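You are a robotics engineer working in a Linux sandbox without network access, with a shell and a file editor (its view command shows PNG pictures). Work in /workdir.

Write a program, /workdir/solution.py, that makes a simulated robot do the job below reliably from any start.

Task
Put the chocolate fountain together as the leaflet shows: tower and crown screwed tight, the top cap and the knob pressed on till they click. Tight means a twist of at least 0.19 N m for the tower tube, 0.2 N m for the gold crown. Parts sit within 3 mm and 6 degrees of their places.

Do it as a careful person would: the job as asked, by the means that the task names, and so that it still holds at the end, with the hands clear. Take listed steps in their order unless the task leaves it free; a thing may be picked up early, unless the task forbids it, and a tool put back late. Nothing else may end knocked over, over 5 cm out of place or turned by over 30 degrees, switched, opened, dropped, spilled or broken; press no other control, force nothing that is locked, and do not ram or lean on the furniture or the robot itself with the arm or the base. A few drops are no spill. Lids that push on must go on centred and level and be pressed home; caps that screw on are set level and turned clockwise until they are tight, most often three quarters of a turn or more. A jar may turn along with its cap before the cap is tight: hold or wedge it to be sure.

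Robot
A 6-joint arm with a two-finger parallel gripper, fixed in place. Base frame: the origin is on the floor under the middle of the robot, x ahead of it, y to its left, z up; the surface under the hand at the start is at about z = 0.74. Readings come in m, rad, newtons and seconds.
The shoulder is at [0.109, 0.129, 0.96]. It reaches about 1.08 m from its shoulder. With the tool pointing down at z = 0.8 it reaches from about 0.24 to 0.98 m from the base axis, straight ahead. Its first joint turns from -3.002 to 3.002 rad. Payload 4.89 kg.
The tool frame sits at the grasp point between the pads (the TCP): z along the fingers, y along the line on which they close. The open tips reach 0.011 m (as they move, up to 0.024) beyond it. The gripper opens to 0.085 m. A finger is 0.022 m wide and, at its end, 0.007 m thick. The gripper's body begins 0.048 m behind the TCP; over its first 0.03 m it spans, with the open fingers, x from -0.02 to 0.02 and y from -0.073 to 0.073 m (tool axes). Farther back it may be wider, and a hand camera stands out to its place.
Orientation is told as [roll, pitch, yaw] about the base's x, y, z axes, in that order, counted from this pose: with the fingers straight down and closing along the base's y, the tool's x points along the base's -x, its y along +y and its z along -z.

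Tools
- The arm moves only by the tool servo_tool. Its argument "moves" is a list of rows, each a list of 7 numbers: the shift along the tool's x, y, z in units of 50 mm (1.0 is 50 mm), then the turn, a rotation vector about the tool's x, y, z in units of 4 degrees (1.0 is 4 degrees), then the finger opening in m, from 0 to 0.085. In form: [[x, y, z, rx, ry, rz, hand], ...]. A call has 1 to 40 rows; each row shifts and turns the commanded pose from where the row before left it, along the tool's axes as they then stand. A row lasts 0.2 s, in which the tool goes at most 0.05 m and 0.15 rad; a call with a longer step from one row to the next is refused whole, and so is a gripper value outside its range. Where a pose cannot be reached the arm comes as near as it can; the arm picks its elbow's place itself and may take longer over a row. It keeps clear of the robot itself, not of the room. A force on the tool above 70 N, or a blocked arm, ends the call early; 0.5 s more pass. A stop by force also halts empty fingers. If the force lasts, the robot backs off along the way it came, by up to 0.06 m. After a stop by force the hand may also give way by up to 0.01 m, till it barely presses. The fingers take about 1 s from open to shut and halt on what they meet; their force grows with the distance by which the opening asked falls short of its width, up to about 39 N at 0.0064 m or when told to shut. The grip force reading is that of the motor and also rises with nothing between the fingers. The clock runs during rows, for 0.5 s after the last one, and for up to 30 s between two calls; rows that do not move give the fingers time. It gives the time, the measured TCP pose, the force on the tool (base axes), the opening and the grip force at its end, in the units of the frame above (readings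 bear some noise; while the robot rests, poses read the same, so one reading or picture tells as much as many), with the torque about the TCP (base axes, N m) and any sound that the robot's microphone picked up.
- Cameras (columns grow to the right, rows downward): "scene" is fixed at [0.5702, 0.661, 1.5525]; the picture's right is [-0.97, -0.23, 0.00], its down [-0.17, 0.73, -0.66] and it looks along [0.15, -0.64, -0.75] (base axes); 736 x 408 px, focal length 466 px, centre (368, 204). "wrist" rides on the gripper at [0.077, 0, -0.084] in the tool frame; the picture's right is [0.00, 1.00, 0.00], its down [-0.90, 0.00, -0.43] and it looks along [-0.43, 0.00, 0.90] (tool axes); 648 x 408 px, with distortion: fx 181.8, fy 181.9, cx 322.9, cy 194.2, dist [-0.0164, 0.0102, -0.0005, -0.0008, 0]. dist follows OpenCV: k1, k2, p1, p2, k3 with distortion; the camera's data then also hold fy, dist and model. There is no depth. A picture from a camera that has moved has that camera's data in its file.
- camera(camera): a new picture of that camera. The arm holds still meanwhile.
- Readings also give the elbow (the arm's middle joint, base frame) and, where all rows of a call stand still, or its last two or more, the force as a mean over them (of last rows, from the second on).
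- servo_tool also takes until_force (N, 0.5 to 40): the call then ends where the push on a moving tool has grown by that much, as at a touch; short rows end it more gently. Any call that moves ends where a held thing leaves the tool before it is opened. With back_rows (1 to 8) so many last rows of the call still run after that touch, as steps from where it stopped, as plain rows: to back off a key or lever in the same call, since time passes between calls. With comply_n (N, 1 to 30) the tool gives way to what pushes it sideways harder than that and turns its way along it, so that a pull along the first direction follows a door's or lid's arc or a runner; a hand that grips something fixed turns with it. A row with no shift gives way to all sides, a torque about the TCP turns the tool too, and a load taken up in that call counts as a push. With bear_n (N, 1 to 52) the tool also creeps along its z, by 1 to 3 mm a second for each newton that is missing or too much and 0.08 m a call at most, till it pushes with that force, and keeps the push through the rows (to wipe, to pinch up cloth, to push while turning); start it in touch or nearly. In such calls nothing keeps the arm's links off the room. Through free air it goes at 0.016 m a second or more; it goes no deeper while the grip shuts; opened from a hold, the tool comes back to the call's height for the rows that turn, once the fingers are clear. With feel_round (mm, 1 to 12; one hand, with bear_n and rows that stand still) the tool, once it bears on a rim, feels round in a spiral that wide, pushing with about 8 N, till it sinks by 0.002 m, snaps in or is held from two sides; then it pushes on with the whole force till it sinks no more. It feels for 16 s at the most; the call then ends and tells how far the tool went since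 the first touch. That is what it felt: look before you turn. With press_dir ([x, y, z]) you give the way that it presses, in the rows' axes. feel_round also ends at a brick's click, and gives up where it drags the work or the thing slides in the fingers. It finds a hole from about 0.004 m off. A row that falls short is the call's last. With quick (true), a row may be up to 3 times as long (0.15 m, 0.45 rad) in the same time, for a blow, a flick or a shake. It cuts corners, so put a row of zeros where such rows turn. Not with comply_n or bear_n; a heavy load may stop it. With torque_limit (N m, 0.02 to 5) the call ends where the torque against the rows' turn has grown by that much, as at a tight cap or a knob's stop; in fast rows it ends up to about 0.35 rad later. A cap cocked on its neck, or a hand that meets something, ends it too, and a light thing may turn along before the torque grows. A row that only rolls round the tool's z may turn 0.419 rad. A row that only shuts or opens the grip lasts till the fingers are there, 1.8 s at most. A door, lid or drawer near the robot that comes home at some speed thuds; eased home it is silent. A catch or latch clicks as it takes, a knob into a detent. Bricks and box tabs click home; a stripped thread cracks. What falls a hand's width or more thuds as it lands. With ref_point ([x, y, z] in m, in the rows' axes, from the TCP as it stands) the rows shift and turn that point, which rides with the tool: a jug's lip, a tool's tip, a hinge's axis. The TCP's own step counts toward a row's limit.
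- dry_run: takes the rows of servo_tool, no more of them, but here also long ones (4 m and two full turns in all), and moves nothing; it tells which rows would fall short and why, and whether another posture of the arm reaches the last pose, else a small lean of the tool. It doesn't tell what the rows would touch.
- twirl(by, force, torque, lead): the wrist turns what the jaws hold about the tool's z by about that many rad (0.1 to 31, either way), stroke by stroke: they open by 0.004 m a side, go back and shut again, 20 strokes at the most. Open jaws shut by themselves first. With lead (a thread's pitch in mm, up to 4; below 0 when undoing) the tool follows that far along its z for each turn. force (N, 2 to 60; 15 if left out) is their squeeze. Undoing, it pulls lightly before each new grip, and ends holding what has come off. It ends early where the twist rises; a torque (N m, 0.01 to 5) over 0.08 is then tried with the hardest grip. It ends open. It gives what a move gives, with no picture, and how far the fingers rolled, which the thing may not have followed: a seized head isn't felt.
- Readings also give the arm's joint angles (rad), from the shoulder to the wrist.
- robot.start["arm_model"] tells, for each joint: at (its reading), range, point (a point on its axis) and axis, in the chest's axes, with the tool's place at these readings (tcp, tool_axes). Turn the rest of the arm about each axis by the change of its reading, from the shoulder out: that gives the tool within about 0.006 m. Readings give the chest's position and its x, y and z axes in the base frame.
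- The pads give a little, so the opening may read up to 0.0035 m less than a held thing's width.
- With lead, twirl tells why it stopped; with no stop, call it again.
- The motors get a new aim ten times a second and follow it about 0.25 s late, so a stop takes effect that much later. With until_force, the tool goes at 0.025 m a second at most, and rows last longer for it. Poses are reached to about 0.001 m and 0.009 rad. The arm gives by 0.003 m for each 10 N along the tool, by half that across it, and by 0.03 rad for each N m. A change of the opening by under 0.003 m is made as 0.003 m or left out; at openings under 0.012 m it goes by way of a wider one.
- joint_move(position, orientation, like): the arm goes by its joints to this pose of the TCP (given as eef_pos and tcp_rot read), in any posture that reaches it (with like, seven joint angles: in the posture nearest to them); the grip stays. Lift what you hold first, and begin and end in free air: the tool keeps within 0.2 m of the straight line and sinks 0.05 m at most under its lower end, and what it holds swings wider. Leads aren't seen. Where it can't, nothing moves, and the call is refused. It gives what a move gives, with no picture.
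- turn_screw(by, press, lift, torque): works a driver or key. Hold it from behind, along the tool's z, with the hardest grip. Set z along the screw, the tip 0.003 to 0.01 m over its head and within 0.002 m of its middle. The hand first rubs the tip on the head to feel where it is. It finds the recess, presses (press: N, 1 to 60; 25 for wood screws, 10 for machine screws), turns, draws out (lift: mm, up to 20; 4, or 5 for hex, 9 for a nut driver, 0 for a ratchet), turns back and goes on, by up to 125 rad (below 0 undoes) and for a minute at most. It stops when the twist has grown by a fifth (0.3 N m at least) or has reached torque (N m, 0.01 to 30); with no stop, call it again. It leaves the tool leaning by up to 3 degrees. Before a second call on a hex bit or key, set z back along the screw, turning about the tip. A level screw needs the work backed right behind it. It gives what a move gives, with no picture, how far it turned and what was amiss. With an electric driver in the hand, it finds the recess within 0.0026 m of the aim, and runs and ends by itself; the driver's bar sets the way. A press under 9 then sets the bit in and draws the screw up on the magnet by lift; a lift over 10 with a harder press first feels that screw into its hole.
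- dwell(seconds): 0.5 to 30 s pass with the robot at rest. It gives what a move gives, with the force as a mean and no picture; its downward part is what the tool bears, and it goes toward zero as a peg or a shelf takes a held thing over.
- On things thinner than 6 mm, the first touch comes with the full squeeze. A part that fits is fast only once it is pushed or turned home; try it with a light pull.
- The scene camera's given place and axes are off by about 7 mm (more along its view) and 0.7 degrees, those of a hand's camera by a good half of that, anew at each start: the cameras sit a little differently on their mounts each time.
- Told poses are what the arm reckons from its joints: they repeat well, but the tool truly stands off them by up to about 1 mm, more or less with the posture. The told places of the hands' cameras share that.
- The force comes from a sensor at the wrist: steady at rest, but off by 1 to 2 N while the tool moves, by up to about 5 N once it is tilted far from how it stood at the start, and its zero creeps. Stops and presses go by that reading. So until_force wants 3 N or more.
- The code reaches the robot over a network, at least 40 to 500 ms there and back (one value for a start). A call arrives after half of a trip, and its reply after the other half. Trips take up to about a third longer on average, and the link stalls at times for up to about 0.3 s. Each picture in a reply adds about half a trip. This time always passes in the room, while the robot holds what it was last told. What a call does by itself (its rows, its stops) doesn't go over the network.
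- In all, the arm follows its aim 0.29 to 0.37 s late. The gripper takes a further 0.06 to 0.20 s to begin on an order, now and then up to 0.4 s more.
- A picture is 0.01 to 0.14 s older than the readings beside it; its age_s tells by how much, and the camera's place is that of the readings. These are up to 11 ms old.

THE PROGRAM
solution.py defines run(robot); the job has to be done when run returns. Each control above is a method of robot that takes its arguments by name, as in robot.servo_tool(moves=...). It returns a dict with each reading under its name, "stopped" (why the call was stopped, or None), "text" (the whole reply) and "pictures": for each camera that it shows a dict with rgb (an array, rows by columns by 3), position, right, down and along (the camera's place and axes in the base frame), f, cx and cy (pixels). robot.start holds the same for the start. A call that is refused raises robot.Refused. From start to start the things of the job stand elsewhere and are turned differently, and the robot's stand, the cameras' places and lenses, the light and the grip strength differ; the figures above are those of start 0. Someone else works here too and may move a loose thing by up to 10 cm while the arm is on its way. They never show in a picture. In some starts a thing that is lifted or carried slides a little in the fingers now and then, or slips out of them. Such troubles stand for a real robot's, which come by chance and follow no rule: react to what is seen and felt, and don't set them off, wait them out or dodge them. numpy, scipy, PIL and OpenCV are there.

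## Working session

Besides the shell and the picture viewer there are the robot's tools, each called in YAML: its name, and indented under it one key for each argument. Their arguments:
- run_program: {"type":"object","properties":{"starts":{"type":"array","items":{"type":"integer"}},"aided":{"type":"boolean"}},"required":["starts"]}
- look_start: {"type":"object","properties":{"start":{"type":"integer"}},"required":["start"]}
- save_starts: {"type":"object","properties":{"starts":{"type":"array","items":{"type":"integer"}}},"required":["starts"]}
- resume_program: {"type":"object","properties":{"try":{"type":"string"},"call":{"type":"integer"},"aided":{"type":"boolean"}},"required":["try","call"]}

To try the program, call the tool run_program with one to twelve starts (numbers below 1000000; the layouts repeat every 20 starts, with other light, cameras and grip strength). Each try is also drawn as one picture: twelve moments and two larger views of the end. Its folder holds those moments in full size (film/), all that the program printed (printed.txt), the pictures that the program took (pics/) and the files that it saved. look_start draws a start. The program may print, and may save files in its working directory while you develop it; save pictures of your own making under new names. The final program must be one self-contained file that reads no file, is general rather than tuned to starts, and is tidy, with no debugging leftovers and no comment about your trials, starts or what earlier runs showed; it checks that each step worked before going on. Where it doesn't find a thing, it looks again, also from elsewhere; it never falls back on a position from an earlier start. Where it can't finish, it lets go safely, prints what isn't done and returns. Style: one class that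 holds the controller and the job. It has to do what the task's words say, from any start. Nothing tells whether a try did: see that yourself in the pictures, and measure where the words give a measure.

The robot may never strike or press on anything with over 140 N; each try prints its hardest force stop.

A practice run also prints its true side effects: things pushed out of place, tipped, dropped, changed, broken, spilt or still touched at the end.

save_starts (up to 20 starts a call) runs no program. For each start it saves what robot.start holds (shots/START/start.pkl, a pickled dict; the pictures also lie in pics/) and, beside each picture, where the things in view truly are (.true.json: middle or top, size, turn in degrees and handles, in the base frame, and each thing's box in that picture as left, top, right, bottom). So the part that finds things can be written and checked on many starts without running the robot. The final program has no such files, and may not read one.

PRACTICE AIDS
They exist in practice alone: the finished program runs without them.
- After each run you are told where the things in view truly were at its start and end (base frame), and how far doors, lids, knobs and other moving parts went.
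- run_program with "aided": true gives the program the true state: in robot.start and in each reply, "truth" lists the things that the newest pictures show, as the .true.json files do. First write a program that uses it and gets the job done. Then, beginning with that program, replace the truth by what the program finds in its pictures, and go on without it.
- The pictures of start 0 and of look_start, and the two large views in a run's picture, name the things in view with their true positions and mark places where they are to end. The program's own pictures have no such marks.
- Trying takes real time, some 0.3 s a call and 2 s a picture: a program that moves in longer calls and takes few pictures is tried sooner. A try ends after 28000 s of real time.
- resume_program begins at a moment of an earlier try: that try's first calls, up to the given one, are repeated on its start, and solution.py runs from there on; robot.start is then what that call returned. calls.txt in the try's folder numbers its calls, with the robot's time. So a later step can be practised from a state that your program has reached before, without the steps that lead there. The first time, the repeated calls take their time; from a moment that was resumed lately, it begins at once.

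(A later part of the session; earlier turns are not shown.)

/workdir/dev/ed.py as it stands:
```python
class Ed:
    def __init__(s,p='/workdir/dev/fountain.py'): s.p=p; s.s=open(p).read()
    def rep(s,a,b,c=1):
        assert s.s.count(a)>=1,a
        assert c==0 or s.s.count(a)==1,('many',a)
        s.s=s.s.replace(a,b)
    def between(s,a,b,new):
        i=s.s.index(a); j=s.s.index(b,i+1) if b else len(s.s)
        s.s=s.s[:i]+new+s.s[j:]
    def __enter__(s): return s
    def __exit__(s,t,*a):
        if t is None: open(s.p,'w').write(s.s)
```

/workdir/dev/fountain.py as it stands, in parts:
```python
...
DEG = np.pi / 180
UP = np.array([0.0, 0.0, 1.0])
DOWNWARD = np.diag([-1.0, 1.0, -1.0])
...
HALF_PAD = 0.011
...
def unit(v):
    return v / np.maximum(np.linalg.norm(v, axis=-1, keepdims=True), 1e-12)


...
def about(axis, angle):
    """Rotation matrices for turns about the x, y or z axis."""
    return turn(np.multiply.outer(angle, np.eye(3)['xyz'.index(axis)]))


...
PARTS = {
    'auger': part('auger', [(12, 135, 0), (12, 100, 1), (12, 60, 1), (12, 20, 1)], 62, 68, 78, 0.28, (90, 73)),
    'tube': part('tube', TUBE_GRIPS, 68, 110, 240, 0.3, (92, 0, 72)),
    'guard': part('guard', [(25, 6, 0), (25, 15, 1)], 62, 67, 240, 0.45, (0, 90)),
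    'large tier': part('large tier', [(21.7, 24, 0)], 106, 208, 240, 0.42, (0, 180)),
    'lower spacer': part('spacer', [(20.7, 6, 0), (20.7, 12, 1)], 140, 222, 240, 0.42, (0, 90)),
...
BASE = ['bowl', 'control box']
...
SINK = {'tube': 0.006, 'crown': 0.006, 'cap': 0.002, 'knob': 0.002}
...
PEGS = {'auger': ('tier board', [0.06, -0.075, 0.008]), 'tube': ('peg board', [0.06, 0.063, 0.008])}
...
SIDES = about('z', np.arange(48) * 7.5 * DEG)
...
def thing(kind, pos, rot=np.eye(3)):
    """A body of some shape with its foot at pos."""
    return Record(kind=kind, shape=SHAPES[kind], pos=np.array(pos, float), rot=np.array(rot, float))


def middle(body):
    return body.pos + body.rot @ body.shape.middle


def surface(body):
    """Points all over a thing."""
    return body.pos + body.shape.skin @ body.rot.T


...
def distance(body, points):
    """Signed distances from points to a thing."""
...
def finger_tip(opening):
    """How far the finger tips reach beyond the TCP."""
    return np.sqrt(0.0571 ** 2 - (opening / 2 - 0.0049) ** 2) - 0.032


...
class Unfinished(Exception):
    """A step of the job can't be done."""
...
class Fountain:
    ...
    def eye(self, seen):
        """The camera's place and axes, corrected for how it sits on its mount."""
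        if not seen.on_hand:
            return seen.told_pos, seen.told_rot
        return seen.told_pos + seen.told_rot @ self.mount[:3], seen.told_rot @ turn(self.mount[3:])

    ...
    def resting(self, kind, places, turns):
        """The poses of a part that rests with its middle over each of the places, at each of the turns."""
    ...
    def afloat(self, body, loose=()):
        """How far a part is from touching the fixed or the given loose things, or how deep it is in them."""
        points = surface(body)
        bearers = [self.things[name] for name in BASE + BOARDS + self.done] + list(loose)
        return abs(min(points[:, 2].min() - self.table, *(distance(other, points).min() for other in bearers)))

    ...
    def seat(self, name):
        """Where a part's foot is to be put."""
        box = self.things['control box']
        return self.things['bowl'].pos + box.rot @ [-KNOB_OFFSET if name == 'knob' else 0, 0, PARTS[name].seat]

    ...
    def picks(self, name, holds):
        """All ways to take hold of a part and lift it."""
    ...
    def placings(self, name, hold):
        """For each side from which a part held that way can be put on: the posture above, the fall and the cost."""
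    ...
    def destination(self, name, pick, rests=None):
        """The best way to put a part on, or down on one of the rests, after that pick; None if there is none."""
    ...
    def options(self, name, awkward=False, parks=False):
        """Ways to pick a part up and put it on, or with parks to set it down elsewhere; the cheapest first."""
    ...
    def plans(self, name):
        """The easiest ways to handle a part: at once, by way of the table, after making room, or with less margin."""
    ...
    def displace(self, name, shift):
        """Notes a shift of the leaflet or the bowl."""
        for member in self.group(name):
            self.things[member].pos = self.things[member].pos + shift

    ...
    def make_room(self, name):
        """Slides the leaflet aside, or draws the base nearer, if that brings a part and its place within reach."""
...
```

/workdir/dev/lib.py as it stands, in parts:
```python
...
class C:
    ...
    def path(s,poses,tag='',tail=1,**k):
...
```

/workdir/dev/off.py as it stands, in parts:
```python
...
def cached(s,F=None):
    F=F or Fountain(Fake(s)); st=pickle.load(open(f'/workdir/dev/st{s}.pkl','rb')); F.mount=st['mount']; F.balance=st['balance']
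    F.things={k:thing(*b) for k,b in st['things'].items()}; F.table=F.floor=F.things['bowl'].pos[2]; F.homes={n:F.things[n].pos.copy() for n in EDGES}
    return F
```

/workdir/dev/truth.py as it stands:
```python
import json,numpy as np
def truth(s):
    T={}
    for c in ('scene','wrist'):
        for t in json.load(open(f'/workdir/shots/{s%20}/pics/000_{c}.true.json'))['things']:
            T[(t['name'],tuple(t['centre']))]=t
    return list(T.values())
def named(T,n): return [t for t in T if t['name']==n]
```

View /tmp/v/a.png

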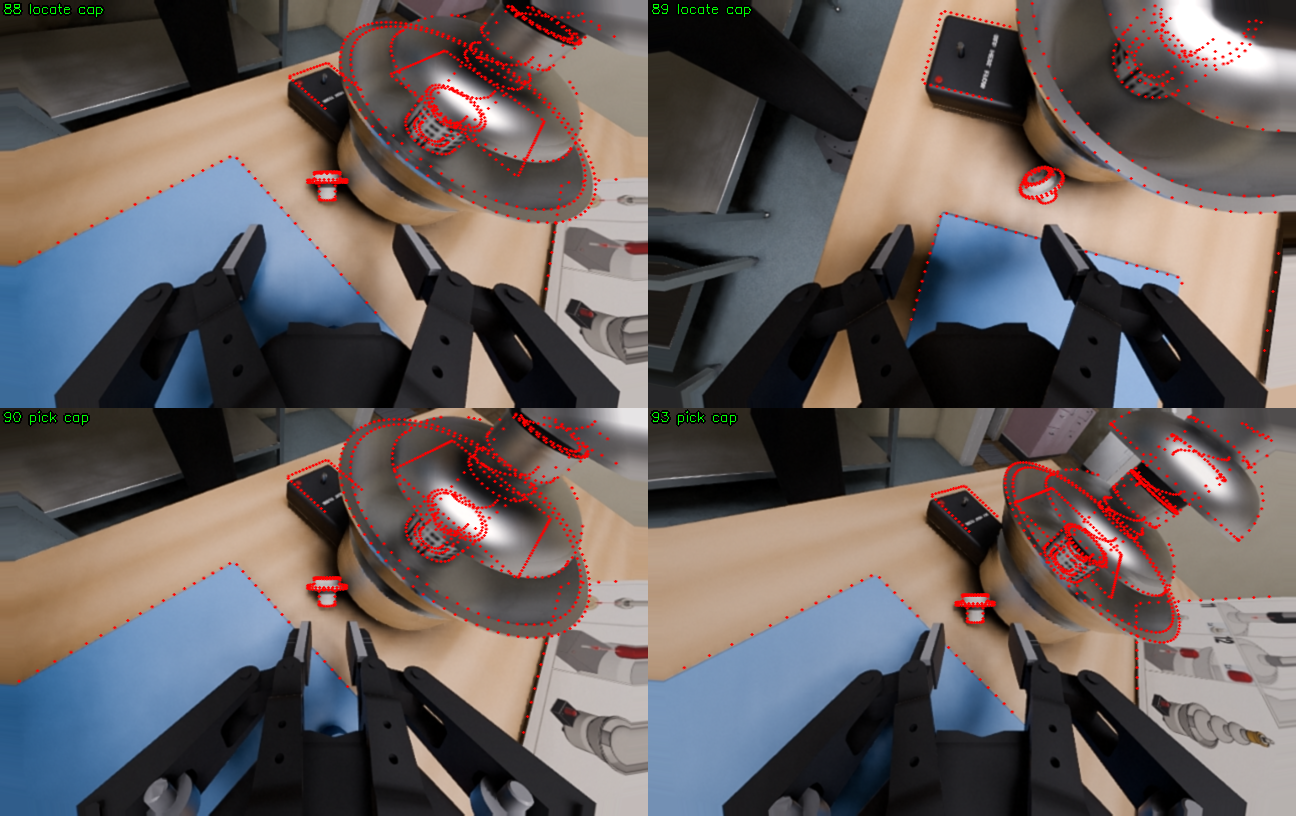

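```bash
cd /workdir && cat dev/mix.py; cat dev/dropper.py; cat dev/drops.py; grep -h SLIPPED runs/04[0-7]*/log.txt | awk '{$1="";print}' | sort | cut -c1-60 | column -c 200
```

```text
# offline planning on robot geometry of layout i with parts of layout j
import sys; sys.path.insert(0,'/workdir/dev')
from off import *
def mixed(i,j):
    F=cached(i); G=cached(j); a=F.things['control box']; b=G.things['control box']; R=a.rot@b.rot.T
    for k,t in G.things.items():
        if k not in BASE: F.things[k]=thing(t.kind,a.pos+R@(t.pos-b.pos),R@t.rot)
    F.homes={n:F.things[n].pos.copy() for n in EDGES}
    return F
def plan_all(F,verbose=False):
    out=[]
    def tow(n,g): s=g-F.things[n].pos; out.append('TOW %s %s'%(n,s.round(2))); F.displace(n,s); return True
    F.tow=tow
    for n,sp in PARTS.items():
        far=np.linalg.norm(middle(F.things[n])[:2]-ARM_FOOT); t=time.time()
        try:
            P=F.plans(n); p=P[0]
            if verbose or p.parks or F.slack or p.fall>0.03 or p.cost>6 or len(P)<5:
                out.append('%s(%.2f) %d/%.0f/%.0f c%.1f n%d'%(n,far,round(p.hold.lean/DEG),(p.opening-p.hold.width)*1e3,p.fall*1e3,p.cost,len(P))+(' PARK' if p.parks else '')+(' SLACK%g'%F.slack if F.slack else ''))
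        except Unfinished: out.append('%s(%.2f) NONE'%(n,far))
        if time.time()-t>15: out.append('[%.0fs]'%(time.time()-t))
        F.slack=0; F.things[n]=thing(sp.kind,F.seat(n)-SINK.get(n,0)*UP); F.done.append(n)
    for n,h in reversed(F.homes.items()):
        s=h-F.things[n].pos
        if np.linalg.norm(s)>0.02: out.append('back %s %s'%(n,bool(F.slides(n,s) and F.pinch(n,s)))); F.displace(n,s)
    return ' | '.join(out)
if __name__=='__main__':
    for w in sys.argv[1:]:
        i,j=map(int,w.split(',')); t=time.time(); print(w,plan_all(mixed(i,j),len(sys.argv)==2),'(%.0f)'%(time.time()-t),flush=True)
import os
from harness import *
class Dropper(Dev):
    """practice only: lets go of parts on the way"""
    drops={n:1 for n in PARTS}; span=(0.05,1.0)
    def __init__(s,robot):
        super().__init__(robot); s.rng=np.random.default_rng(int(os.getcwd().split('start')[-1])); s.left={n:int(s.rng.uniform()<(0.35 if n in PEGS or 'tier' in n else 0.6 if n in RINGS else 1)) for n in PARTS}; s.cut=None
    def put_on(s,name,plan):
        if s.left.get(name,0)>0: s.left[name]-=1; s.cut=s.rng.uniform(*s.span)
        return super().put_on(name,plan)
    def send(s,rows,**o):
        if s.cut is None or not s.held or len(rows)<3: return super().send(rows,**o)
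        k=int(s.cut*len(rows)); s.cut=None; rows=rows[:k+1]
        op=np.zeros(len(rows)); op[-2:]=min(s.width+0.012,OPEN)
        s.read(s.robot.servo_tool(moves=np.c_[rows[:,:3]/0.05,rows[:,3:]/(4*DEG),op].tolist())); raise Slipped
    def lose(s,name):
        s.at=((middle(s.in_hand())-s.things['bowl'].pos)@s.things['control box'].rot*1e3).round(); kind=s.held.kind
        Fountain.lose(s,name); s.robot.dwell(seconds=2)
        T=[t for c in ('scene','wrist') for t in s.robot.camera(camera=c).get('truth',[]) if KIND.get(t['name'])==kind]
        rel=lambda t:((np.array(t['centre'])-s.things['bowl'].pos)@s.things['control box'].rot*1e3).round()
        s.note('DROP %s at %s -> %s'%(name,s.at,sorted({'%s t%d'%(rel(t),t['tilt']) for t in T})))
    def assemble(s,name):
        t=s.reply['time_s']
        try: super().assemble(name); s.note('RESULT %s ok %.0f'%(name,s.reply['time_s']-t))
        except Unfinished as e: s.note('RESULT %s FAIL %s'%(name,e)); raise
def run(robot):
    F=Dropper(robot)
    try: F.work()
    except Exception: F.note(traceback.format_exc()); print(traceback.format_exc()[-400:])
    print('done',len(F.done),'t',F.reply['time_s'])
import sys,glob,re
for d in sorted(sum((glob.glob('/workdir/runs/'+p+'*') for p in sys.argv[1:]),[])):
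    print('==',d.split('/')[-1]); cur=''
    for l in open(d+'/log.txt'):
        t=l[5:].strip()
        if t.startswith('DROP'): cur+=re.sub(r"[.']",'',re.sub(r'\s+',' ',t[5:])).replace('[ ','[')+' '
        elif t.startswith('RESULT'):
            if cur or 'FAIL' in t: print(' ',cur+t.split(' ok ')[-1] if ' ok ' in t else cur+t[7:])
            cur=''
        elif 'inspect' in t and cur: cur+='i' if float(t.split('trust ')[1].split()[0])>=1 else '.'
        elif t.startswith(('NOT','PARK','TRAVEL','FOLLOW','TOW')): cur+={'NOT PI':'n','NOT PU':'U','NOT CO':'C'}.get(t[:6],t[0])
        elif t.startswith('picked') and cur: cur+='p'
        elif 'Traceback' in l or 'leant' in l: print(l[:200])bash: column: command not found
```

```bash
cd /workdir && python3 dev/drops.py 043 044 | cut -c1-150 | head -120; grep -h SLIPPED runs/04[0-7]*/log.txt | awk '{$1="";$2="";printf "%s;",$0}' | sed 's/  */ /g'
```

```text
== 043_start120
  auger at [5 9 191] -> [[18 -31 93] t75] ipCiCiCiCi151
  tube at [79 -141 146] -> [[93 -143 25] t96] ip153
  guard at [-24 157 183] -> [[-37 116 12] t180] .ip89
  large tier at [-1 116 305] -> [[23 236 27] t171] .ilarge tier FAIL the large tier is out of reach
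== 043_start121
  auger at [33 53 221] -> [[52 93 88] t0] .....ipCi285
  tube at [24 -130 230] -> [[32 -145 93] t0] ipTF.in.....ip505
  guard at [-26 6 300] -> [[-33 30 80] t15] ip78
  large tier at [-5 163 274] -> [[13 173 22] t5] ip70
  lower spacer at [-47 -56 252] -> [[-19 -240 27] t90, [-134 288 18] t0] ..iFTFTFn.iFTFn..iFTFnininininlower spacer FAIL the lower spacer would not go
== 043_start122
  auger at [7 9 191] -> [[23 -31 93] t74] .ip122
  n.iptube at [171 -139 167] -> [[188 -132 19] t92] ip176
  guard at [36 102 202] -> [[58 81 12] t0] ip88
  large tier at [74 256 164] -> [[85 300 24] t0] .ip79
  lower spacer at [-8 37 287] -> [[-108 -145 17] t22, [-14 64 84] t129] .i.ininininin.ininlower spacer FAIL the lower spacer would not go on
== 043_start123
  auger at [16 56 215] -> [[-28 -9 94] t76] ....inip190
  tube at [49 -142 183] -> [[60 -153 94] t0] ip135
  guard at [-50 168 170] -> [[-45 164 21] t0] ip71
  large tier at [37 238 144] -> [[26 268 25] t0] ip65
  lower spacer at [90 130 132] -> [[87 125 11] t0] ip68
  middle tier at [-10 -36 289] -> [[-114 -159 23] t6] .ip68
  upper spacer at [0 -1 266] -> [[-1 0 193] t0] ...ip103
  small tier at [-82 189 177] -> [[-96 210 25] t0] ip62
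  crown at [1 -1 306] -> [[28 -1062 -716] t81] .crown FAIL the crown was not found
== 043_start124
  auger at [18 32 201] -> [[6 -28 93] t76] .ip169
  tube at [65 -44 385] -> [[165 -158 19] t92] ...ip208
  guard at [-0 -0 268] -> [[-394 -115 -728] t0] .......n.......n.......nin.......guard FAIL the guard was not found
== 043_start125
  auger at [7 8 192] -> [[24 39 151] t0] ...inip210
  tube at [4 -85 303] -> [[18 -214 28] t92] .ip147
  guard at [-22 169 231] -> [[0 199 21] t0] ip70
  large tier at [61 278 147] -> [[62 322 25] t0] .ip64
  lower spacer at [-99 122 112] -> [[-121 -136 16] t17, [66 90 21] t90] ..ip101
  middle tier at [5 -64 300] -> [[7 -128 26] t163] .inimiddle tier FAIL the middle tier is out of reach
== 043_start126
  auger at [49 155 159] -> [[122 81 15] t93] .ipPip186
  tube at [-7 2 353] -> [[-376 -301 -721] t92] .......n..in.......n.i............n.......nintube FAIL the tube would not go on
== 043_start127
  auger at [53 157 179] -> [[148 132 12] t90] .ipCi153
  tube at [1 -186 123] -> [[19 -182 45] t76] ip177
  guard at [-9 130 197] -> [[-7 143 21] t0] ip86
  large tier at [8 13 277] -> [[40 76 115] t170] ...ininin......CiC.....353
  lower spacer at [-87 93 180] -> [[-125 -133 16] t15, [-66 108 21] t90] ipC.......nin.ininininlower spacer FAIL the lower spacer would not go on
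== 044_start128
  guard at [0 170 218] -> [[51 109 13] t180] ..ip85
  lower spacer at [-12 41 273] -> [[-67 -153 19] t0, [-81 220 19] t0] .ip102
  crown at [9 -147 207] -> [[-18 -236 31] t81] .inip153
  cap at [-8 -186 81] -> [[-45 -225 21] t0] .ip57
  knob at [-39 -143 159] -> [[7 -222 17] t180] .ipPip125
== 044_start129
  n.iptube at [-2 -0 340] -> [[182 166 20] t92] ...ip256
  crown at [-27 -140 98] -> [[-32 -166 21] t0] ip141
  cap at [-93 -95 280] -> [[-33 -92 13] t180] .ininininininincap FAIL the cap would not go on
== 044_start130
  tube at [-7 -40 356] -> [[-61 11 105] t71] .......tube FAIL the tube was not found
== 044_start132
  auger at [0 -0 181] -> [[-34 -47 103] t76] .....inip249
  upper spacer at [-42 128 105] -> [[-53 155 20] t0] ip63
  crown at [1 0 267] -> [[-49 -435 25] t81] .ipcrown at [-16 -314 79] -> [[-27 -426 14] t0] .ip222
  cap at [50 -128 279] -> [[132 -53 15] t120] .ipPip104
  knob at [38 -218 156] -> [[-30 -289 18] t180] .ipPip141
== 044_start133
  guard at [-30 99 284] -> [[-86 230 21] t180] ....ip125
  lower spacer at [-36 129 116] -> [[-124 -148 17] t20, [-95 196 19] t180] .ip72
  middle tier at [32 -154 295] -> [[27 -173 39] t15] ip78
  crown at [-17 -144 156] -> [[-28 -94 27] t135] ....p.crown FAIL the crown was not found
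== 044_start134
  tube at [-169 -222 74] -> [[-167 -216 25] t96] ip142
  guard at [-20 165 224] -> [[-9 150 17] t13] ip77
  lower spacer at [-124 188 72] -> [[-163 -151 15] t15, [-187 288 10] t180] .ip68
  crown at [-47 -168 224] -> [[-43 -171 20] t0] ip135
  cap at [-10 -72 291] -> [[-169 -177 13] t120] ..ipPip134
  knob at [-97 -245 90] -> [[-95 -281 16] t0] inip93
== 044_start135
  niptube at [128 -173 132] -> [[97 -188 20] t92] ip163
  n.ip55
  lower spacer at [-81 -110 109] -> [[-104 -66 11] t180, [-138 186 18] t20] .ip76
  middle tier at [2 -15 274] -> [[33 -259 25] t180] iC...imiddle tier FAIL the middle tier is out of reach
== 044_start136
  auger at [74 132 186] -> [[78 151 97] t0] ip94
  tube at [-73 -146 174] -> [[-97 -163 24] t85] ip143
  guard at [-53 160 280] -> [[-46 156 21] t0] ip81
  small tier at [-53 144 267] -> [[-50 143 25] t0] ip67
  crown at [10 -101 286] -> [[6 -130 20] t19] ip146
  cap at [-14 -97 296] -> [[-39 -102 14] t120] .ipPip118
  knob at [-64 -242 213] -> [[-53 -256 17] t0] ipknob at [-92 -200 203] -> [[-102 -52 9] t0] .ip145
== 044_start137
  tube at [5 -9 354] -> [[98 70 83] t152] .....TTT..tube FAIL the tube was not found
== 044_start138
  guard at [-60 120 130] -> [[-68 75 12] t0] .ip90
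  small tier at [-33 191 88] -> [[-39 225 24] t0] ip64
  crown at [-5 -147 217] -> [[-5 -146 20] t0] ip134
  cap at [-11 -139 226] -> [[-10 -138 20] t0] ip66
  knob at [-112 -215 106] -> [[-109 -250 16] t0] inip88
 middle tier at [ 46. -256. 55.]; large tier at [ 85. 348. 70.]; guard at [-10. 97. 265.]; crown at [ -28. -105. 227.]; crown at [-28. -55. 265.]; guard at [-29. 86. 250.]; small tier at [-99. 306. 58.]; large tier at [ 39. 324. 75.]; small tier at [-82. 150. 92.]; small tier at [-83. 147. 93.]; small tier at [-16. 153. 167.]; cap at [-14. -91. 294.]; guard at [-34. 122. 288.]; guard at [ -26. -240. 168.]; guard at [-29. 166. 48.]; tube at [ 138. -137. 62.]; tube at [ 59. -241. 95.]; guard at [-17. 167. 264.]; crown at [ -43. -103. 287.]; cap at [ 80. -134. 87.]; auger at [ -0. 0. 181.]; small tier at [-100. 279. 53.]; crown at [ -31. -173. 68.]; crown at [ -54. -155. 55.]; crown at [ -37. -140. 236.]; cap at [ 1. -63. 289.];
```

```bash
cd /workdir && cat > dev/hard.py <<'E'
# offline: parts lying tight against the base, in the bowl or by the leaflet
import sys; sys.path.insert(0,'/workdir/dev')
from off import *
def scene(seed):
    rng=np.random.default_rng(seed); F=cached(int(rng.integers(20)))
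    name=rng.choice(['guard','lower spacer','upper spacer','crown','cap','cap','knob','small tier']); sp=PARTS[name]
    for n in PARTS:
        if n==name: break
        F.things[n]=thing(PARTS[n].kind,F.seat(n)-SINK.get(n,0)*UP); F.done.append(n)
    tilt=rng.choice(sp.tilts[:1] if 'tier' in name else sp.tilts); where=rng.choice(['base','base','base','bowl','leaflet']) if 'tier' not in name and name!='knob' else 'base'
    box=F.things['control box']; obst=[b for k,b in F.things.items() if k!=name]
    for _ in range(3000):
        a=rng.uniform(0,2*np.pi); rot=about('z',rng.uniform(0,2*np.pi))@about('y',tilt)
        if where=='leaflet':
            L=F.things['leaflet']; p=L.pos+L.rot@[rng.uniform(-0.05,0),rng.uniform(-0.2,0.2),0]
        else:
            r=rng.uniform(0.08,0.15) if where=='base' else rng.uniform(0.04,0.075); p=box.pos+[r*np.cos(a),r*np.sin(a),0]
        if where=='bowl':
            keep=F.done; F.done=[]; pos,R=F.resting(sp.kind,p[None],rot[None]); F.done=keep
        else: pos,R=F.resting(sp.kind,p[None],rot[None])
        b=thing(sp.kind,pos[0],R[0]); P=surface(b)
        if where!='bowl' and middle(b)[2]>F.table+0.035: continue
        g=min(distance(o,P).min() for o in obst if 'board' not in o.kind)
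        if (-0.004 if where=='bowl' else 0)<g<0.012 and F.afloat(b)<0.004: break
    else: return None
    F.things[name]=b
    return F,name,'%d %s t%d %s at %s gap %.0f'%(seed,name,round(tilt/DEG),where,((middle(b)-box.pos)@box.rot*1e3).round().astype(int),g*1e3)
if __name__=='__main__':
    for seed in eval(sys.argv[1]):
        S=scene(seed)
        if not S: continue
        F,name,text=S; out=[]; t=time.time()
        def tow(n,g): s=g-F.things[n].pos; out.append('TOW %s %s'%(n,s.round(2))); F.displace(n,s); return True
        F.tow=tow
        if len(sys.argv)>2: F.make_room=lambda n:False
        try:
            P=F.plans(name); p=P[0]
            out.append('lean %d w%.0f+%.0f c%.1f n%d'%(round(p.hold.lean/DEG),p.hold.width*1e3,(p.opening-p.hold.width)*1e3,p.cost,len(P))+(' PARK' if p.parks else '')+(' SLACK%g'%F.slack if F.slack else ''))
        except Unfinished: out.append('NONE')
        print(text,'|',' '.join(out),'(%.0f)'%(time.time()-t),flush=True)
E
(timeout 570 python3 dev/hard.py "range(0,160,2)" x > /tmp/h0.txt & timeout 570 python3 dev/hard.py "range(1,160,2)" x > /tmp/h1.txt; wait); cat /tmp/h0.txt /tmp/h1.txt | wc -l; cat /tmp/h0.txt /tmp/h1.txt | grep "NONE\|SLACK" | sort -k2 
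```

```text
159
52 cap t0 base at [ 75 -56  13] gap 3 | NONE (7)
86 cap t0 base at [ 77 -66  13] gap 12 | lean 52 w15+26 c4.7 n5 SLACK0.008 (5)
39 cap t0 base at [ 82 -50  13] gap 6 | NONE (6)
89 cap t0 bowl at [ 37 -46  79] gap -2 | lean 30 w15+26 c3.1 n3 SLACK0.004 (5)
131 cap t0 bowl at [-24 -35  73] gap 0 | lean -38 w15+26 c3.5 n16 SLACK0.008 (8)
115 cap t0 bowl at [-38 -12  73] gap -1 | lean -60 w15+26 c4.4 n2 SLACK0.008 (6)
40 cap t0 bowl at [-59  24  88] gap -2 | NONE (7)
87 cap t0 bowl at [24 49 75] gap -1 | lean 38 w15+26 c3.5 n5 SLACK0.008 (8)
6 cap t120 base at [  2 -93  11] gap 6 | lean -150 w36+26 c28.9 n9 PARK SLACK0.004 (4)
0 cap t120 base at [-131   54   11] gap 9 | lean 128 w36+26 c16.5 n2 PARK SLACK0.008 (4)
56 cap t120 base at [-17  97  11] gap 12 | lean -142 w36+26 c29.0 n8 PARK SLACK0.004 (3)
121 cap t120 base at [-90  50  11] gap 3 | NONE (4)
43 cap t120 base at [81 56 11] gap 12 | NONE (5)
148 cap t120 base at [89 34 11] gap 6 | NONE (3)
62 cap t120 bowl at [ 54 -36  86] gap -3 | lean -135 w36+16 c28.4 n15 PARK SLACK0.008 (7)
47 cap t120 bowl at [-65 -35 102] gap -3 | lean -68 w36+26 c5.9 n21 SLACK0.008 (5)
154 cap t120 bowl at [18 69 93] gap -1 | lean -82 w36+16 c8.7 n46 PARK SLACK0.004 (4)
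23 cap t120 bowl at [43 46 79] gap -1 | lean -90 w36+16 c7.6 n5 SLACK0.008 (4)
37 cap t120 bowl at [45 25 71] gap -3 | NONE (6)
92 cap t180 base at [  7 -90  12] gap 1 | lean -120 w36+26 c26.4 n17 PARK SLACK0.004 (3)
45 cap t180 base at [ 0 92 12] gap 2 | lean -120 w36+26 c26.6 n32 PARK SLACK0.004 (3)
128 cap t180 base at [ 47 -89  12] gap 11 | lean -120 w36+26 c27.2 n8 PARK SLACK0.004 (2)
69 cap t180 base at [ 51 -87  12] gap 10 | lean -120 w36+26 c27.3 n11 PARK SLACK0.004 (3)
114 cap t180 base at [ 75 -51  12] gap 2 | lean -150 w36+26 c29.7 n4 PARK SLACK0.008 (3)
16 cap t180 base at [ 80 -47  12] gap 3 | lean -150 w36+26 c30.1 n6 PARK SLACK0.004 (2)
57 cap t180 base at [-77  53  12] gap 3 | lean -150 w36+26 c29.8 n8 PARK SLACK0.004 (3)
99 cap t180 base at [-98  54  12] gap 4 | lean -120 w36+26 c26.8 n17 PARK SLACK0.004 (3)
107 cap t180 base at [52 81 12] gap 6 | lean -120 w36+26 c27.3 n10 PARK SLACK0.004 (3)
135 cap t180 base at [95 14 12] gap 5 | lean -150 w36+26 c30.6 n1 PARK SLACK0.004 (2)
140 cap t180 bowl at [-14 -59  74] gap -2 | NONE (3)
96 cap t180 bowl at [-56 -17  73] gap -1 | NONE (4)
138 cap t180 bowl at [-64 -28  87] gap -3 | lean 135 w36+26 c27.8 n13 PARK SLACK0.008 (4)
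1 cap t180 leaflet at [ 135 -131   12] gap 3 | lean -120 w36+16 c28.4 n7 PARK SLACK0.004 (2)
59 cap t180 leaflet at [ 136 -242   12] gap 5 | lean -120 w36+26 c27.1 n19 PARK SLACK0.004 (1)
105 cap t180 leaflet at [ 152 -115   12] gap 7 | lean -120 w36+26 c27.7 n15 PARK SLACK0.004 (2)
15 cap t180 leaflet at [ 175 -133   12] gap 10 | lean -120 w36+26 c27.7 n25 PARK SLACK0.004 (3)
63 cap t180 leaflet at [145 -12  12] gap 8 | NONE (3)
141 cap t180 leaflet at [156  -4  12] gap 11 | lean -120 w36+16 c28.3 n6 PARK SLACK0.008 (3)
7 cap t180 leaflet at [176  14  12] gap 7 | lean -128 w36+9 c28.9 n4 PARK SLACK0.008 (3)
129 crown t0 base at [-25 102  13] gap 8 | lean -30 w52+16 c3.9 n2 SLACK0.004 (3)
81 crown t0 base at [97 22 13] gap 2 | lean 30 w52+26 c3.6 n12 SLACK0.004 (4)
78 crown t0 leaflet at [124   7  13] gap 10 | NONE (4)
142 guard t90 base at [ 57 -86  23] gap 3 | NONE (6)
44 guard t90 base at [104  -4  23] gap 4 | NONE (4)
127 guard t90 base at [49 90 23] gap 5 | lean 120 w50+26 c14.4 n29 PARK SLACK0.008 (5)
113 guard t90 base at [65 65 23] gap 6 | lean 128 w50+26 c14.7 n8 PARK SLACK0.004 (3)
29 guard t90 base at [65 84 23] gap 8 | lean 120 w50+9 c15.8 n6 PARK SLACK0.004 (4)
53 guard t90 bowl at [-42  12  83] gap -2 | lean -98 w50+16 c11.1 n19 PARK SLACK0.004 (3)
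28 knob t0 base at [75 54  9] gap 7 | lean 52 w28+16 c5.8 n5 SLACK0.004 (5)
55 knob t180 base at [ 91 -11   9] gap 7 | NONE (5)
124 knob t180 base at [92 -7  9] gap 6 | NONE (5)
77 knob t88 base at [-14  90  13] gap 5 | lean -135 w28+16 c18.6 n2 PARK SLACK0.008 (7)
72 knob t88 base at [-59 -71  13] gap 6 | lean -135 w28+9 c18.9 n2 PARK SLACK0.008 (7)
76 knob t88 base at [37 77 13] gap 2 | NONE (29)
159 knob t88 base at [80 38 13] gap 3 | NONE (7)
21 knob t88 base at [87 -8 13] gap 4 | NONE (10)
42 knob t88 base at [94  4 13] gap 6 | lean 68 w28+9 c8.2 n1 SLACK0.008 (5)
75 lower spacer t0 base at [ 93 -15  11] gap 2 | NONE (4)
54 lower spacer t0 base at [ 95 -27  11] gap 6 | lean -7 w41+26 c3.5 n7 SLACK0.008 (5)
30 lower spacer t90 base at [ 56 -68  19] gap 2 | NONE (6)
11 lower spacer t90 base at [ 98 -39  19] gap 10 | NONE (4)
32 lower spacer t90 base at [ 99 -27  19] gap 8 | NONE (5)
102 lower spacer t90 base at [-101  -64   19] gap 10 | lean -98 w41+26 c9.7 n3 SLACK0.004 (2)
136 lower spacer t90 base at [-66 -68  19] gap 7 | lean -112 w41+16 c15.0 n4 PARK SLACK0.008 (4)
111 lower spacer t90 base at [139 -20  19] gap 6 | lean 112 w41+9 c14.5 n3 PARK SLACK0.004 (3)
94 lower spacer t90 bowl at [ -9 -51  79] gap -2 | NONE (4)
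88 lower spacer t90 bowl at [-59 -23  87] gap -3 | lean 75 w41+26 c6.2 n6 SLACK0.008 (3)
116 lower spacer t90 leaflet at [167  28  19] gap 8 | lean -98 w41+9 c12.0 n1 SLACK0.004 (1)
41 small tier t0 base at [115 -10  17] gap 2 | NONE (2)
153 small tier t0 base at [137 -21  17] gap 1 | NONE (2)
71 upper spacer t0 base at [ 70 -64  11] gap 2 | NONE (4)
90 upper spacer t0 bowl at [-36 -53  93] gap -3 | lean -7 w41+26 c3.2 n21 SLACK0.004 (3)
91 upper spacer t0 leaflet at [126   9  11] gap 10 | NONE (4)
8 upper spacer t0 leaflet at [132 -41  11] gap 3 | NONE (3)
83 upper spacer t90 base at [  -4 -104   19] gap 9 | NONE (6)
24 upper spacer t90 base at [ -36 -114   20] gap 6 | lean 75 w41+26 c6.1 n1 SLACK0.004 (2)
35 upper spacer t90 base at [ 78 -39  19] gap 4 | NONE (4)
49 upper spacer t90 base at [ 80 -42  19] gap 8 | NONE (7)
61 upper spacer t90 bowl at [ 16 -53  79] gap -2 | lean 75 w41+26 c6.0 n3 SLACK0.008 (3)
```

```bash
cd /workdir && S=$(cat /tmp/h0.txt /tmp/h1.txt | grep "NONE\|SLACK" | awk '{printf "%s,",$1}'); echo "[$S]" > /tmp/seeds.txt; (timeout 1700 python3 dev/hard.py "[$S][0::2]" > /tmp/g0.txt & timeout 1700 python3 dev/hard.py "[$S][1::2]" > /tmp/g1.txt; wait); cat /tmp/g0.txt /tmp/g1.txt | wc -l
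```

```text
79
```

```bash
cd /workdir && cat /tmp/g0.txt /tmp/g1.txt | grep -c TOW;  cat /tmp/g0.txt /tmp/g1.txt | grep  "TOW" | grep -c "NONE\|SLACK"; cat /tmp/g0.txt /tmp/g1.txt | grep "NONE\|SLACK" | sort -k2 | cut -c1-110
```

```text
29
0
89 cap t0 bowl at [ 37 -46  79] gap -2 | lean 30 w15+26 c3.1 n3 SLACK0.004 (5)
131 cap t0 bowl at [-24 -35  73] gap 0 | lean -38 w15+26 c3.5 n16 SLACK0.008 (9)
115 cap t0 bowl at [-38 -12  73] gap -1 | lean -60 w15+26 c4.4 n2 SLACK0.008 (7)
87 cap t0 bowl at [24 49 75] gap -1 | lean 38 w15+26 c3.5 n5 SLACK0.008 (8)
6 cap t120 base at [  2 -93  11] gap 6 | lean -150 w36+26 c28.9 n9 PARK SLACK0.004 (4)
0 cap t120 base at [-131   54   11] gap 9 | lean 128 w36+26 c16.5 n2 PARK SLACK0.008 (5)
56 cap t120 base at [-17  97  11] gap 12 | lean -142 w36+26 c29.0 n8 PARK SLACK0.004 (3)
121 cap t120 base at [-90  50  11] gap 3 | NONE (5)
43 cap t120 base at [81 56 11] gap 12 | NONE (6)
148 cap t120 base at [89 34 11] gap 6 | NONE (4)
47 cap t120 bowl at [-65 -35 102] gap -3 | lean -68 w36+26 c5.9 n21 SLACK0.008 (6)
154 cap t120 bowl at [18 69 93] gap -1 | lean -82 w36+16 c8.7 n46 PARK SLACK0.004 (5)
23 cap t120 bowl at [43 46 79] gap -1 | lean -90 w36+16 c7.6 n5 SLACK0.008 (4)
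92 cap t180 base at [  7 -90  12] gap 1 | lean -120 w36+26 c26.4 n17 PARK SLACK0.004 (3)
45 cap t180 base at [ 0 92 12] gap 2 | lean -120 w36+26 c26.6 n32 PARK SLACK0.004 (3)
128 cap t180 base at [ 47 -89  12] gap 11 | lean -120 w36+26 c27.2 n8 PARK SLACK0.004 (3)
69 cap t180 base at [ 51 -87  12] gap 10 | lean -120 w36+26 c27.3 n11 PARK SLACK0.004 (3)
114 cap t180 base at [ 75 -51  12] gap 2 | lean -150 w36+26 c29.7 n4 PARK SLACK0.008 (4)
16 cap t180 base at [ 80 -47  12] gap 3 | lean -150 w36+26 c30.1 n6 PARK SLACK0.004 (3)
57 cap t180 base at [-77  53  12] gap 3 | lean -150 w36+26 c29.8 n8 PARK SLACK0.004 (3)
99 cap t180 base at [-98  54  12] gap 4 | lean -120 w36+26 c26.8 n17 PARK SLACK0.004 (3)
107 cap t180 base at [52 81 12] gap 6 | lean -120 w36+26 c27.3 n10 PARK SLACK0.004 (3)
135 cap t180 base at [95 14 12] gap 5 | lean -150 w36+26 c30.6 n1 PARK SLACK0.004 (3)
140 cap t180 bowl at [-14 -59  74] gap -2 | NONE (4)
96 cap t180 bowl at [-56 -17  73] gap -1 | NONE (4)
138 cap t180 bowl at [-64 -28  87] gap -3 | lean 135 w36+26 c27.8 n13 PARK SLACK0.008 (4)
1 cap t180 leaflet at [ 135 -131   12] gap 3 | lean -120 w36+16 c28.4 n7 PARK SLACK0.004 (3)
59 cap t180 leaflet at [ 136 -242   12] gap 5 | lean -120 w36+26 c27.1 n19 PARK SLACK0.004 (2)
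105 cap t180 leaflet at [ 152 -115   12] gap 7 | lean -120 w36+26 c27.7 n15 PARK SLACK0.004 (2)
15 cap t180 leaflet at [ 175 -133   12] gap 10 | lean -120 w36+26 c27.7 n25 PARK SLACK0.004 (3)
63 cap t180 leaflet at [145 -12  12] gap 8 | NONE (4)
141 cap t180 leaflet at [156  -4  12] gap 11 | lean -120 w36+16 c28.3 n6 PARK SLACK0.008 (3)
7 cap t180 leaflet at [176  14  12] gap 7 | lean -128 w36+9 c28.9 n4 PARK SLACK0.008 (4)
44 guard t90 base at [104  -4  23] gap 4 | NONE (5)
29 guard t90 base at [65 84 23] gap 8 | lean 120 w50+9 c15.8 n6 PARK SLACK0.004 (5)
53 guard t90 bowl at [-42  12  83] gap -2 | lean -98 w50+16 c11.1 n19 PARK SLACK0.004 (3)
55 knob t180 base at [ 91 -11   9] gap 7 | NONE (5)
124 knob t180 base at [92 -7  9] gap 6 | NONE (6)
77 knob t88 base at [-14  90  13] gap 5 | lean -135 w28+16 c18.6 n2 PARK SLACK0.008 (8)
72 knob t88 base at [-59 -71  13] gap 6 | lean -135 w28+9 c18.9 n2 PARK SLACK0.008 (7)
76 knob t88 base at [37 77 13] gap 2 | NONE (31)
21 knob t88 base at [87 -8 13] gap 4 | NONE (11)
42 knob t88 base at [94  4 13] gap 6 | lean 68 w28+9 c8.2 n1 SLACK0.008 (5)
102 lower spacer t90 base at [-101  -64   19] gap 10 | lean -98 w41+26 c9.7 n3 SLACK0.004 (2)
136 lower spacer t90 base at [-66 -68  19] gap 7 | lean -112 w41+16 c15.0 n4 PARK SLACK0.008 (5)
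94 lower spacer t90 bowl at [ -9 -51  79] gap -2 | NONE (4)
88 lower spacer t90 bowl at [-59 -23  87] gap -3 | lean 75 w41+26 c6.2 n6 SLACK0.008 (3)
83 upper spacer t90 base at [  -4 -104   19] gap 9 | NONE (7)
24 upper spacer t90 base at [ -36 -114   20] gap 6 | lean 75 w41+26 c6.1 n1 SLACK0.004 (2)
61 upper spacer t90 bowl at [ 16 -53  79] gap -2 | lean 75 w41+26 c6.0 n3 SLACK0.008 (3)
```

```bash
cd /workdir && cp dev/fountain.py dev/fountain_v5.py && PYTHONPATH=dev python3 - <<'E'
from ed import Ed
with Ed() as e:
    e.rep('''    @staticmethod
    def strain(q, gaps, wanted):''','''    def pinches(self, name):
        """Like holds, but level ones round a short part as it lies; they serve to draw it out of a tight spot."""
        body = self.things[name]
        points, centre, axis = surface(body), middle(body), body.rot[:, 2]
        for yaw, lean, shift in product(np.arange(0, 360, 15) * DEG, np.arange(-60, 61, 10) * DEG, (0, 0.007)):
            rot = about('z', np.arctan2(axis[1], axis[0]) + yaw) @ DOWNWARD @ about('y', lean)
            across, skew = (points - centre) @ rot[:, 1], abs(np.sin(2 * yaw)) * np.hypot(*axis[:2])
            width, corner = round(np.ptp(across), 3), HALF_PAD * (abs(np.sin(lean)) + abs(np.cos(lean)))
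            if skew < 0.55 and width < 0.058:
                pad = centre + (across.min() + width / 2) * rot[:, 1] - shift * unit(rot[:, 2] * [1, 1, 0])
                pad[2] = max(pad[2], points[:, 2].min() + corner + 0.004)
                pos = pad - rot[:, 2] * (finger_tip(width) - HALF_PAD)
                yield Record(pos=(pos - body.pos) @ body.rot, rot=body.rot.T @ rot, lean=lean, width=width,
                             cost=3 * skew + 100 * shift + lean ** 2)

    @staticmethod
    def strain(q, gaps, wanted):''')
    e.rep('''    def picks(self, name, holds):
        """All ways to take hold of a part and lift it."""''','''    def picks(self, name, holds, sides):
        """All ways to take hold of a part from the given sides and lift it."""''')
    e.rep("turned = body.rot @ SIDES\n","turned = body.rot @ sides\n")
    e.rep("hold, side = some[k // len(SIDES)], k % len(SIDES)","hold, side = some[k // len(sides)], k % len(sides)")
    e.rep('''    def rests(self, name):
        """Poses at free spots of the table in which a part may be set down, and what each costs."""''',
'''    def rests(self, name, as_it_lies=False):
        """Poses at free spots of the table in which a part may be set down, and what each costs."""''')
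    e.rep('''        tilts = [(0, 0)] + [(way * tilt, cost) for tilt, cost in tipped for way in (1, -1)]
        turns = np.concatenate([SIDES[::3] @ about('y', tilt * DEG) for tilt, _ in tilts])
''','''        tilts = [(np.eye(3), 0)] + [(about('y', way * tilt * DEG), cost) for tilt, cost in tipped for way in (1, -1)]
        tilts = [(self.things[name].rot, 0)] if as_it_lies else tilts
        turns = np.concatenate([SIDES[::3] @ tilt for tilt, _ in tilts])
''')
    e.between('''    def options(self, name, awkward=False, parks=False):''','''    # ------------------------------------------------------------------ making room''','''    def options(self, name, awkward=False, parks=False, draws=False):
        """Ways to pick a part up and put it on, the cheapest first.

        With parks they set it down elsewhere instead, and with draws as well they don't turn it over meanwhile.
        """
        holds, sides = list(self.holds(name, awkward)), SIDES
        if parks and not any(np.isfinite(self.placings(name, hold)[2]).any() for hold in holds):
            return []
        if draws:
            holds, sides = list(self.pinches(name)), SIDES[:1]
        rests, found = self.rests(name, draws) if parks else None, []
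        for pick in self.picks(name, holds, sides):
            if len(found) > 20 and pick.cost > min(plan.cost for plan in found):
                break
            found += filter(None, [self.destination(name, pick, rests)])
        return sorted(found, key=lambda plan: plan.cost)

    def escapes(self, name):
        """Ways to draw a short part into the open if it lies close by the base or the leaflet."""
        gap = min(distance(self.things[other], surface(self.things[name])).min() for other in BASE + ['leaflet'])
        return self.options(name, True, parks=True, draws=True) if gap < 0.035 and name not in PEGS else []

    def plans(self, name):
        """The easiest ways to handle a part: at once, by way of the table, after making room, or with less margin."""
        for slack in (0, 0.004, 0.008):
            self.slack = slack
            found = self.escapes(name) if len(self.mishaps) > 2 else []
            found = found or self.options(name) or self.options(name, awkward=True)
            found = found or self.options(name, True, parks=True) or self.escapes(name)
            if not found and not slack and self.make_room(name):
                found = self.options(name, awkward=True) or self.options(name, True, parks=True) or self.escapes(name)
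            if found:
                return found
        raise Unfinished(f'the {name} is out of reach')

''')
    e.rep("if abs(self.width - plan.hold.width + 0.0015) < 0.005:","if abs(self.width - plan.hold.width + 0.0015) < (0.01 if plan.parks else 0.005):")
E
S=$(cat /tmp/seeds.txt); sed -i "s/+(' PARK' if p.parks else '')/+(' PARK' if p.parks else '')+(' DRAW' if abs(p.hold.rot[2,1])>1e-6 or abs(p.hold.rot[0,1])>1e-6 else '')/" dev/hard.py; (timeout 560 python3 dev/hard.py "$S[0::2]" x > /tmp/g0.txt & timeout 560 python3 dev/hard.py "$S[1::2]" x > /tmp/g1.txt; wait); cat /tmp/g0.txt /tmp/g1.txt | sort -k2 | cut -c1-110
```

```text
52 cap t0 base at [ 75 -56  13] gap 3 | NONE (7)
86 cap t0 base at [ 77 -66  13] gap 12 | lean 52 w15+26 c4.7 n5 SLACK0.008 (5)
39 cap t0 base at [ 82 -50  13] gap 6 | NONE (6)
89 cap t0 bowl at [ 37 -46  79] gap -2 | lean 30 w15+26 c3.1 n3 SLACK0.004 (5)
131 cap t0 bowl at [-24 -35  73] gap 0 | lean -38 w15+26 c3.5 n16 SLACK0.008 (8)
115 cap t0 bowl at [-38 -12  73] gap -1 | lean -60 w15+26 c4.4 n2 SLACK0.008 (6)
40 cap t0 bowl at [-59  24  88] gap -2 | NONE (7)
87 cap t0 bowl at [24 49 75] gap -1 | lean 38 w15+26 c3.5 n5 SLACK0.008 (8)
6 cap t120 base at [  2 -93  11] gap 6 | lean -150 w36+26 c28.9 n9 PARK SLACK0.004 (4)
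0 cap t120 base at [-131   54   11] gap 9 | lean 10 w32+26 c3.2 n23 PARK DRAW SLACK0.004 (3)
56 cap t120 base at [-17  97  11] gap 12 | lean -142 w36+26 c29.0 n8 PARK SLACK0.004 (4)
121 cap t120 base at [-90  50  11] gap 3 | lean 40 w36+26 c4.1 n6 PARK DRAW SLACK0.004 (3)
43 cap t120 base at [81 56 11] gap 12 | lean 40 w36+26 c3.5 n4 PARK SLACK0.004 (4)
148 cap t120 base at [89 34 11] gap 6 | lean 50 w32+16 c6.5 n3 PARK DRAW SLACK0.004 (3)
62 cap t120 bowl at [ 54 -36  86] gap -3 | lean -135 w36+16 c28.4 n15 PARK SLACK0.008 (7)
47 cap t120 bowl at [-65 -35 102] gap -3 | lean -68 w36+26 c5.9 n21 SLACK0.008 (5)
154 cap t120 bowl at [18 69 93] gap -1 | lean -82 w36+16 c8.7 n46 PARK SLACK0.004 (5)
23 cap t120 bowl at [43 46 79] gap -1 | lean -90 w36+16 c7.6 n5 SLACK0.008 (4)
37 cap t120 bowl at [45 25 71] gap -3 | NONE (6)
92 cap t180 base at [  7 -90  12] gap 1 | lean -30 w36+26 c2.5 n21 PARK DRAW (2)
45 cap t180 base at [ 0 92 12] gap 2 | lean 40 w36+26 c2.7 n25 PARK DRAW (2)
128 cap t180 base at [ 47 -89  12] gap 11 | lean -20 w36+26 c3.6 n7 PARK (1)
69 cap t180 base at [ 51 -87  12] gap 10 | lean -20 w35+26 c2.6 n8 PARK DRAW (2)
114 cap t180 base at [ 75 -51  12] gap 2 | lean -20 w36+26 c4.1 n1 PARK DRAW (1)
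16 cap t180 base at [ 80 -47  12] gap 3 | lean 30 w36+26 c3.6 n6 PARK DRAW (2)
57 cap t180 base at [-77  53  12] gap 3 | lean -20 w35+9 c5.5 n1 PARK DRAW (1)
99 cap t180 base at [-98  54  12] gap 4 | lean 30 w35+26 c3.4 n15 PARK DRAW (2)
107 cap t180 base at [52 81 12] gap 6 | lean 40 w35+26 c3.4 n20 PARK DRAW (2)
135 cap t180 base at [95 14 12] gap 5 | lean -150 w36+26 c30.6 n1 PARK SLACK0.004 (3)
140 cap t180 bowl at [-14 -59  74] gap -2 | NONE (4)
96 cap t180 bowl at [-56 -17  73] gap -1 | NONE (4)
138 cap t180 bowl at [-64 -28  87] gap -3 | lean 135 w36+26 c27.8 n13 PARK SLACK0.008 (5)
1 cap t180 leaflet at [ 135 -131   12] gap 3 | lean 0 w36+26 c2.6 n10 PARK DRAW (2)
59 cap t180 leaflet at [ 136 -242   12] gap 5 | lean -40 w36+26 c3.1 n23 PARK DRAW (1)
105 cap t180 leaflet at [ 152 -115   12] gap 7 | lean -20 w35+26 c2.6 n21 PARK DRAW (1)
15 cap t180 leaflet at [ 175 -133   12] gap 10 | lean 0 w36+26 c2.3 n27 PARK DRAW (2)
63 cap t180 leaflet at [145 -12  12] gap 8 | lean 10 w35+26 c1.4 n3 PARK DRAW SLACK0.004 (3)
141 cap t180 leaflet at [156  -4  12] gap 11 | lean -120 w36+16 c28.3 n6 PARK SLACK0.008 (3)
7 cap t180 leaflet at [176  14  12] gap 7 | lean 10 w35+26 c1.5 n3 PARK DRAW SLACK0.004 (3)
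129 crown t0 base at [-25 102  13] gap 8 | lean -30 w52+16 c3.9 n2 SLACK0.004 (3)
81 crown t0 base at [97 22 13] gap 2 | lean 30 w52+26 c3.6 n12 SLACK0.004 (4)
78 crown t0 leaflet at [124   7  13] gap 10 | NONE (5)
142 guard t90 base at [ 57 -86  23] gap 3 | lean 30 w26+26 c0.9 n21 PARK DRAW (3)
44 guard t90 base at [104  -4  23] gap 4 | NONE (5)
127 guard t90 base at [49 90 23] gap 5 | lean 30 w50+26 c2.5 n21 PARK (2)
113 guard t90 base at [65 65 23] gap 6 | lean 128 w50+26 c14.7 n8 PARK SLACK0.004 (4)
29 guard t90 base at [65 84 23] gap 8 | lean 40 w26+26 c1.9 n21 PARK DRAW (3)
53 guard t90 bowl at [-42  12  83] gap -2 | lean -30 w38+9 c5.3 n1 PARK DRAW (2)
28 knob t0 base at [75 54  9] gap 7 | lean 52 w28+16 c5.8 n5 SLACK0.004 (5)
55 knob t180 base at [ 91 -11   9] gap 7 | NONE (7)
124 knob t180 base at [92 -7  9] gap 6 | lean -20 w28+26 c3.1 n1 PARK DRAW SLACK0.004 (5)
77 knob t88 base at [-14  90  13] gap 5 | lean 40 w19+26 c3.6 n21 PARK DRAW (4)
72 knob t88 base at [-59 -71  13] gap 6 | lean -40 w19+26 c3.2 n21 PARK DRAW (3)
76 knob t88 base at [37 77 13] gap 2 | NONE (50)
159 knob t88 base at [80 38 13] gap 3 | NONE (7)
21 knob t88 base at [87 -8 13] gap 4 | NONE (10)
42 knob t88 base at [94  4 13] gap 6 | lean 68 w28+9 c8.2 n1 SLACK0.008 (6)
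75 lower spacer t0 base at [ 93 -15  11] gap 2 | NONE (5)
54 lower spacer t0 base at [ 95 -27  11] gap 6 | lean -10 w40+26 c5.6 n1 PARK DRAW (2)
30 lower spacer t90 base at [ 56 -68  19] gap 2 | NONE (6)
11 lower spacer t90 base at [ 98 -39  19] gap 10 | NONE (5)
32 lower spacer t90 base at [ 99 -27  19] gap 8 | lean 20 w32+26 c4.1 n2 PARK DRAW (2)
102 lower spacer t90 base at [-101  -64   19] gap 10 | lean 50 w22+26 c3.5 n20 PARK DRAW (2)
136 lower spacer t90 base at [-66 -68  19] gap 7 | lean -20 w41+9 c4.2 n15 PARK (2)
111 lower spacer t90 base at [139 -20  19] gap 6 | lean 10 w22+16 c1.9 n3 PARK DRAW (2)
94 lower spacer t90 bowl at [ -9 -51  79] gap -2 | lean 30 w32+16 c4.3 n2 PARK DRAW SLACK0.008 (4)
88 lower spacer t90 bowl at [-59 -23  87] gap -3 | lean 75 w41+26 c6.2 n6 SLACK0.008 (3)
116 lower spacer t90 leaflet at [167  28  19] gap 8 | lean -98 w41+9 c12.0 n1 SLACK0.004 (1)
41 small tier t0 base at [115 -10  17] gap 2 | NONE (2)
153 small tier t0 base at [137 -21  17] gap 1 | NONE (2)
71 upper spacer t0 base at [ 70 -64  11] gap 2 | NONE (5)
90 upper spacer t0 bowl at [-36 -53  93] gap -3 | lean -7 w41+26 c3.2 n21 SLACK0.004 (3)
91 upper spacer t0 leaflet at [126   9  11] gap 10 | NONE (4)
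8 upper spacer t0 leaflet at [132 -41  11] gap 3 | NONE (4)
83 upper spacer t90 base at [  -4 -104   19] gap 9 | lean -20 w32+26 c3.2 n9 PARK DRAW (2)
24 upper spacer t90 base at [ -36 -114   20] gap 6 | lean 75 w41+26 c6.1 n1 SLACK0.004 (2)
35 upper spacer t90 base at [ 78 -39  19] gap 4 | NONE (4)
49 upper spacer t90 base at [ 80 -42  19] gap 8 | lean -10 w41+26 c3.5 n1 PARK SLACK0.008 (7)
61 upper spacer t90 bowl at [ 16 -53  79] gap -2 | lean 75 w41+26 c6.0 n3 SLACK0.008 (3)
```

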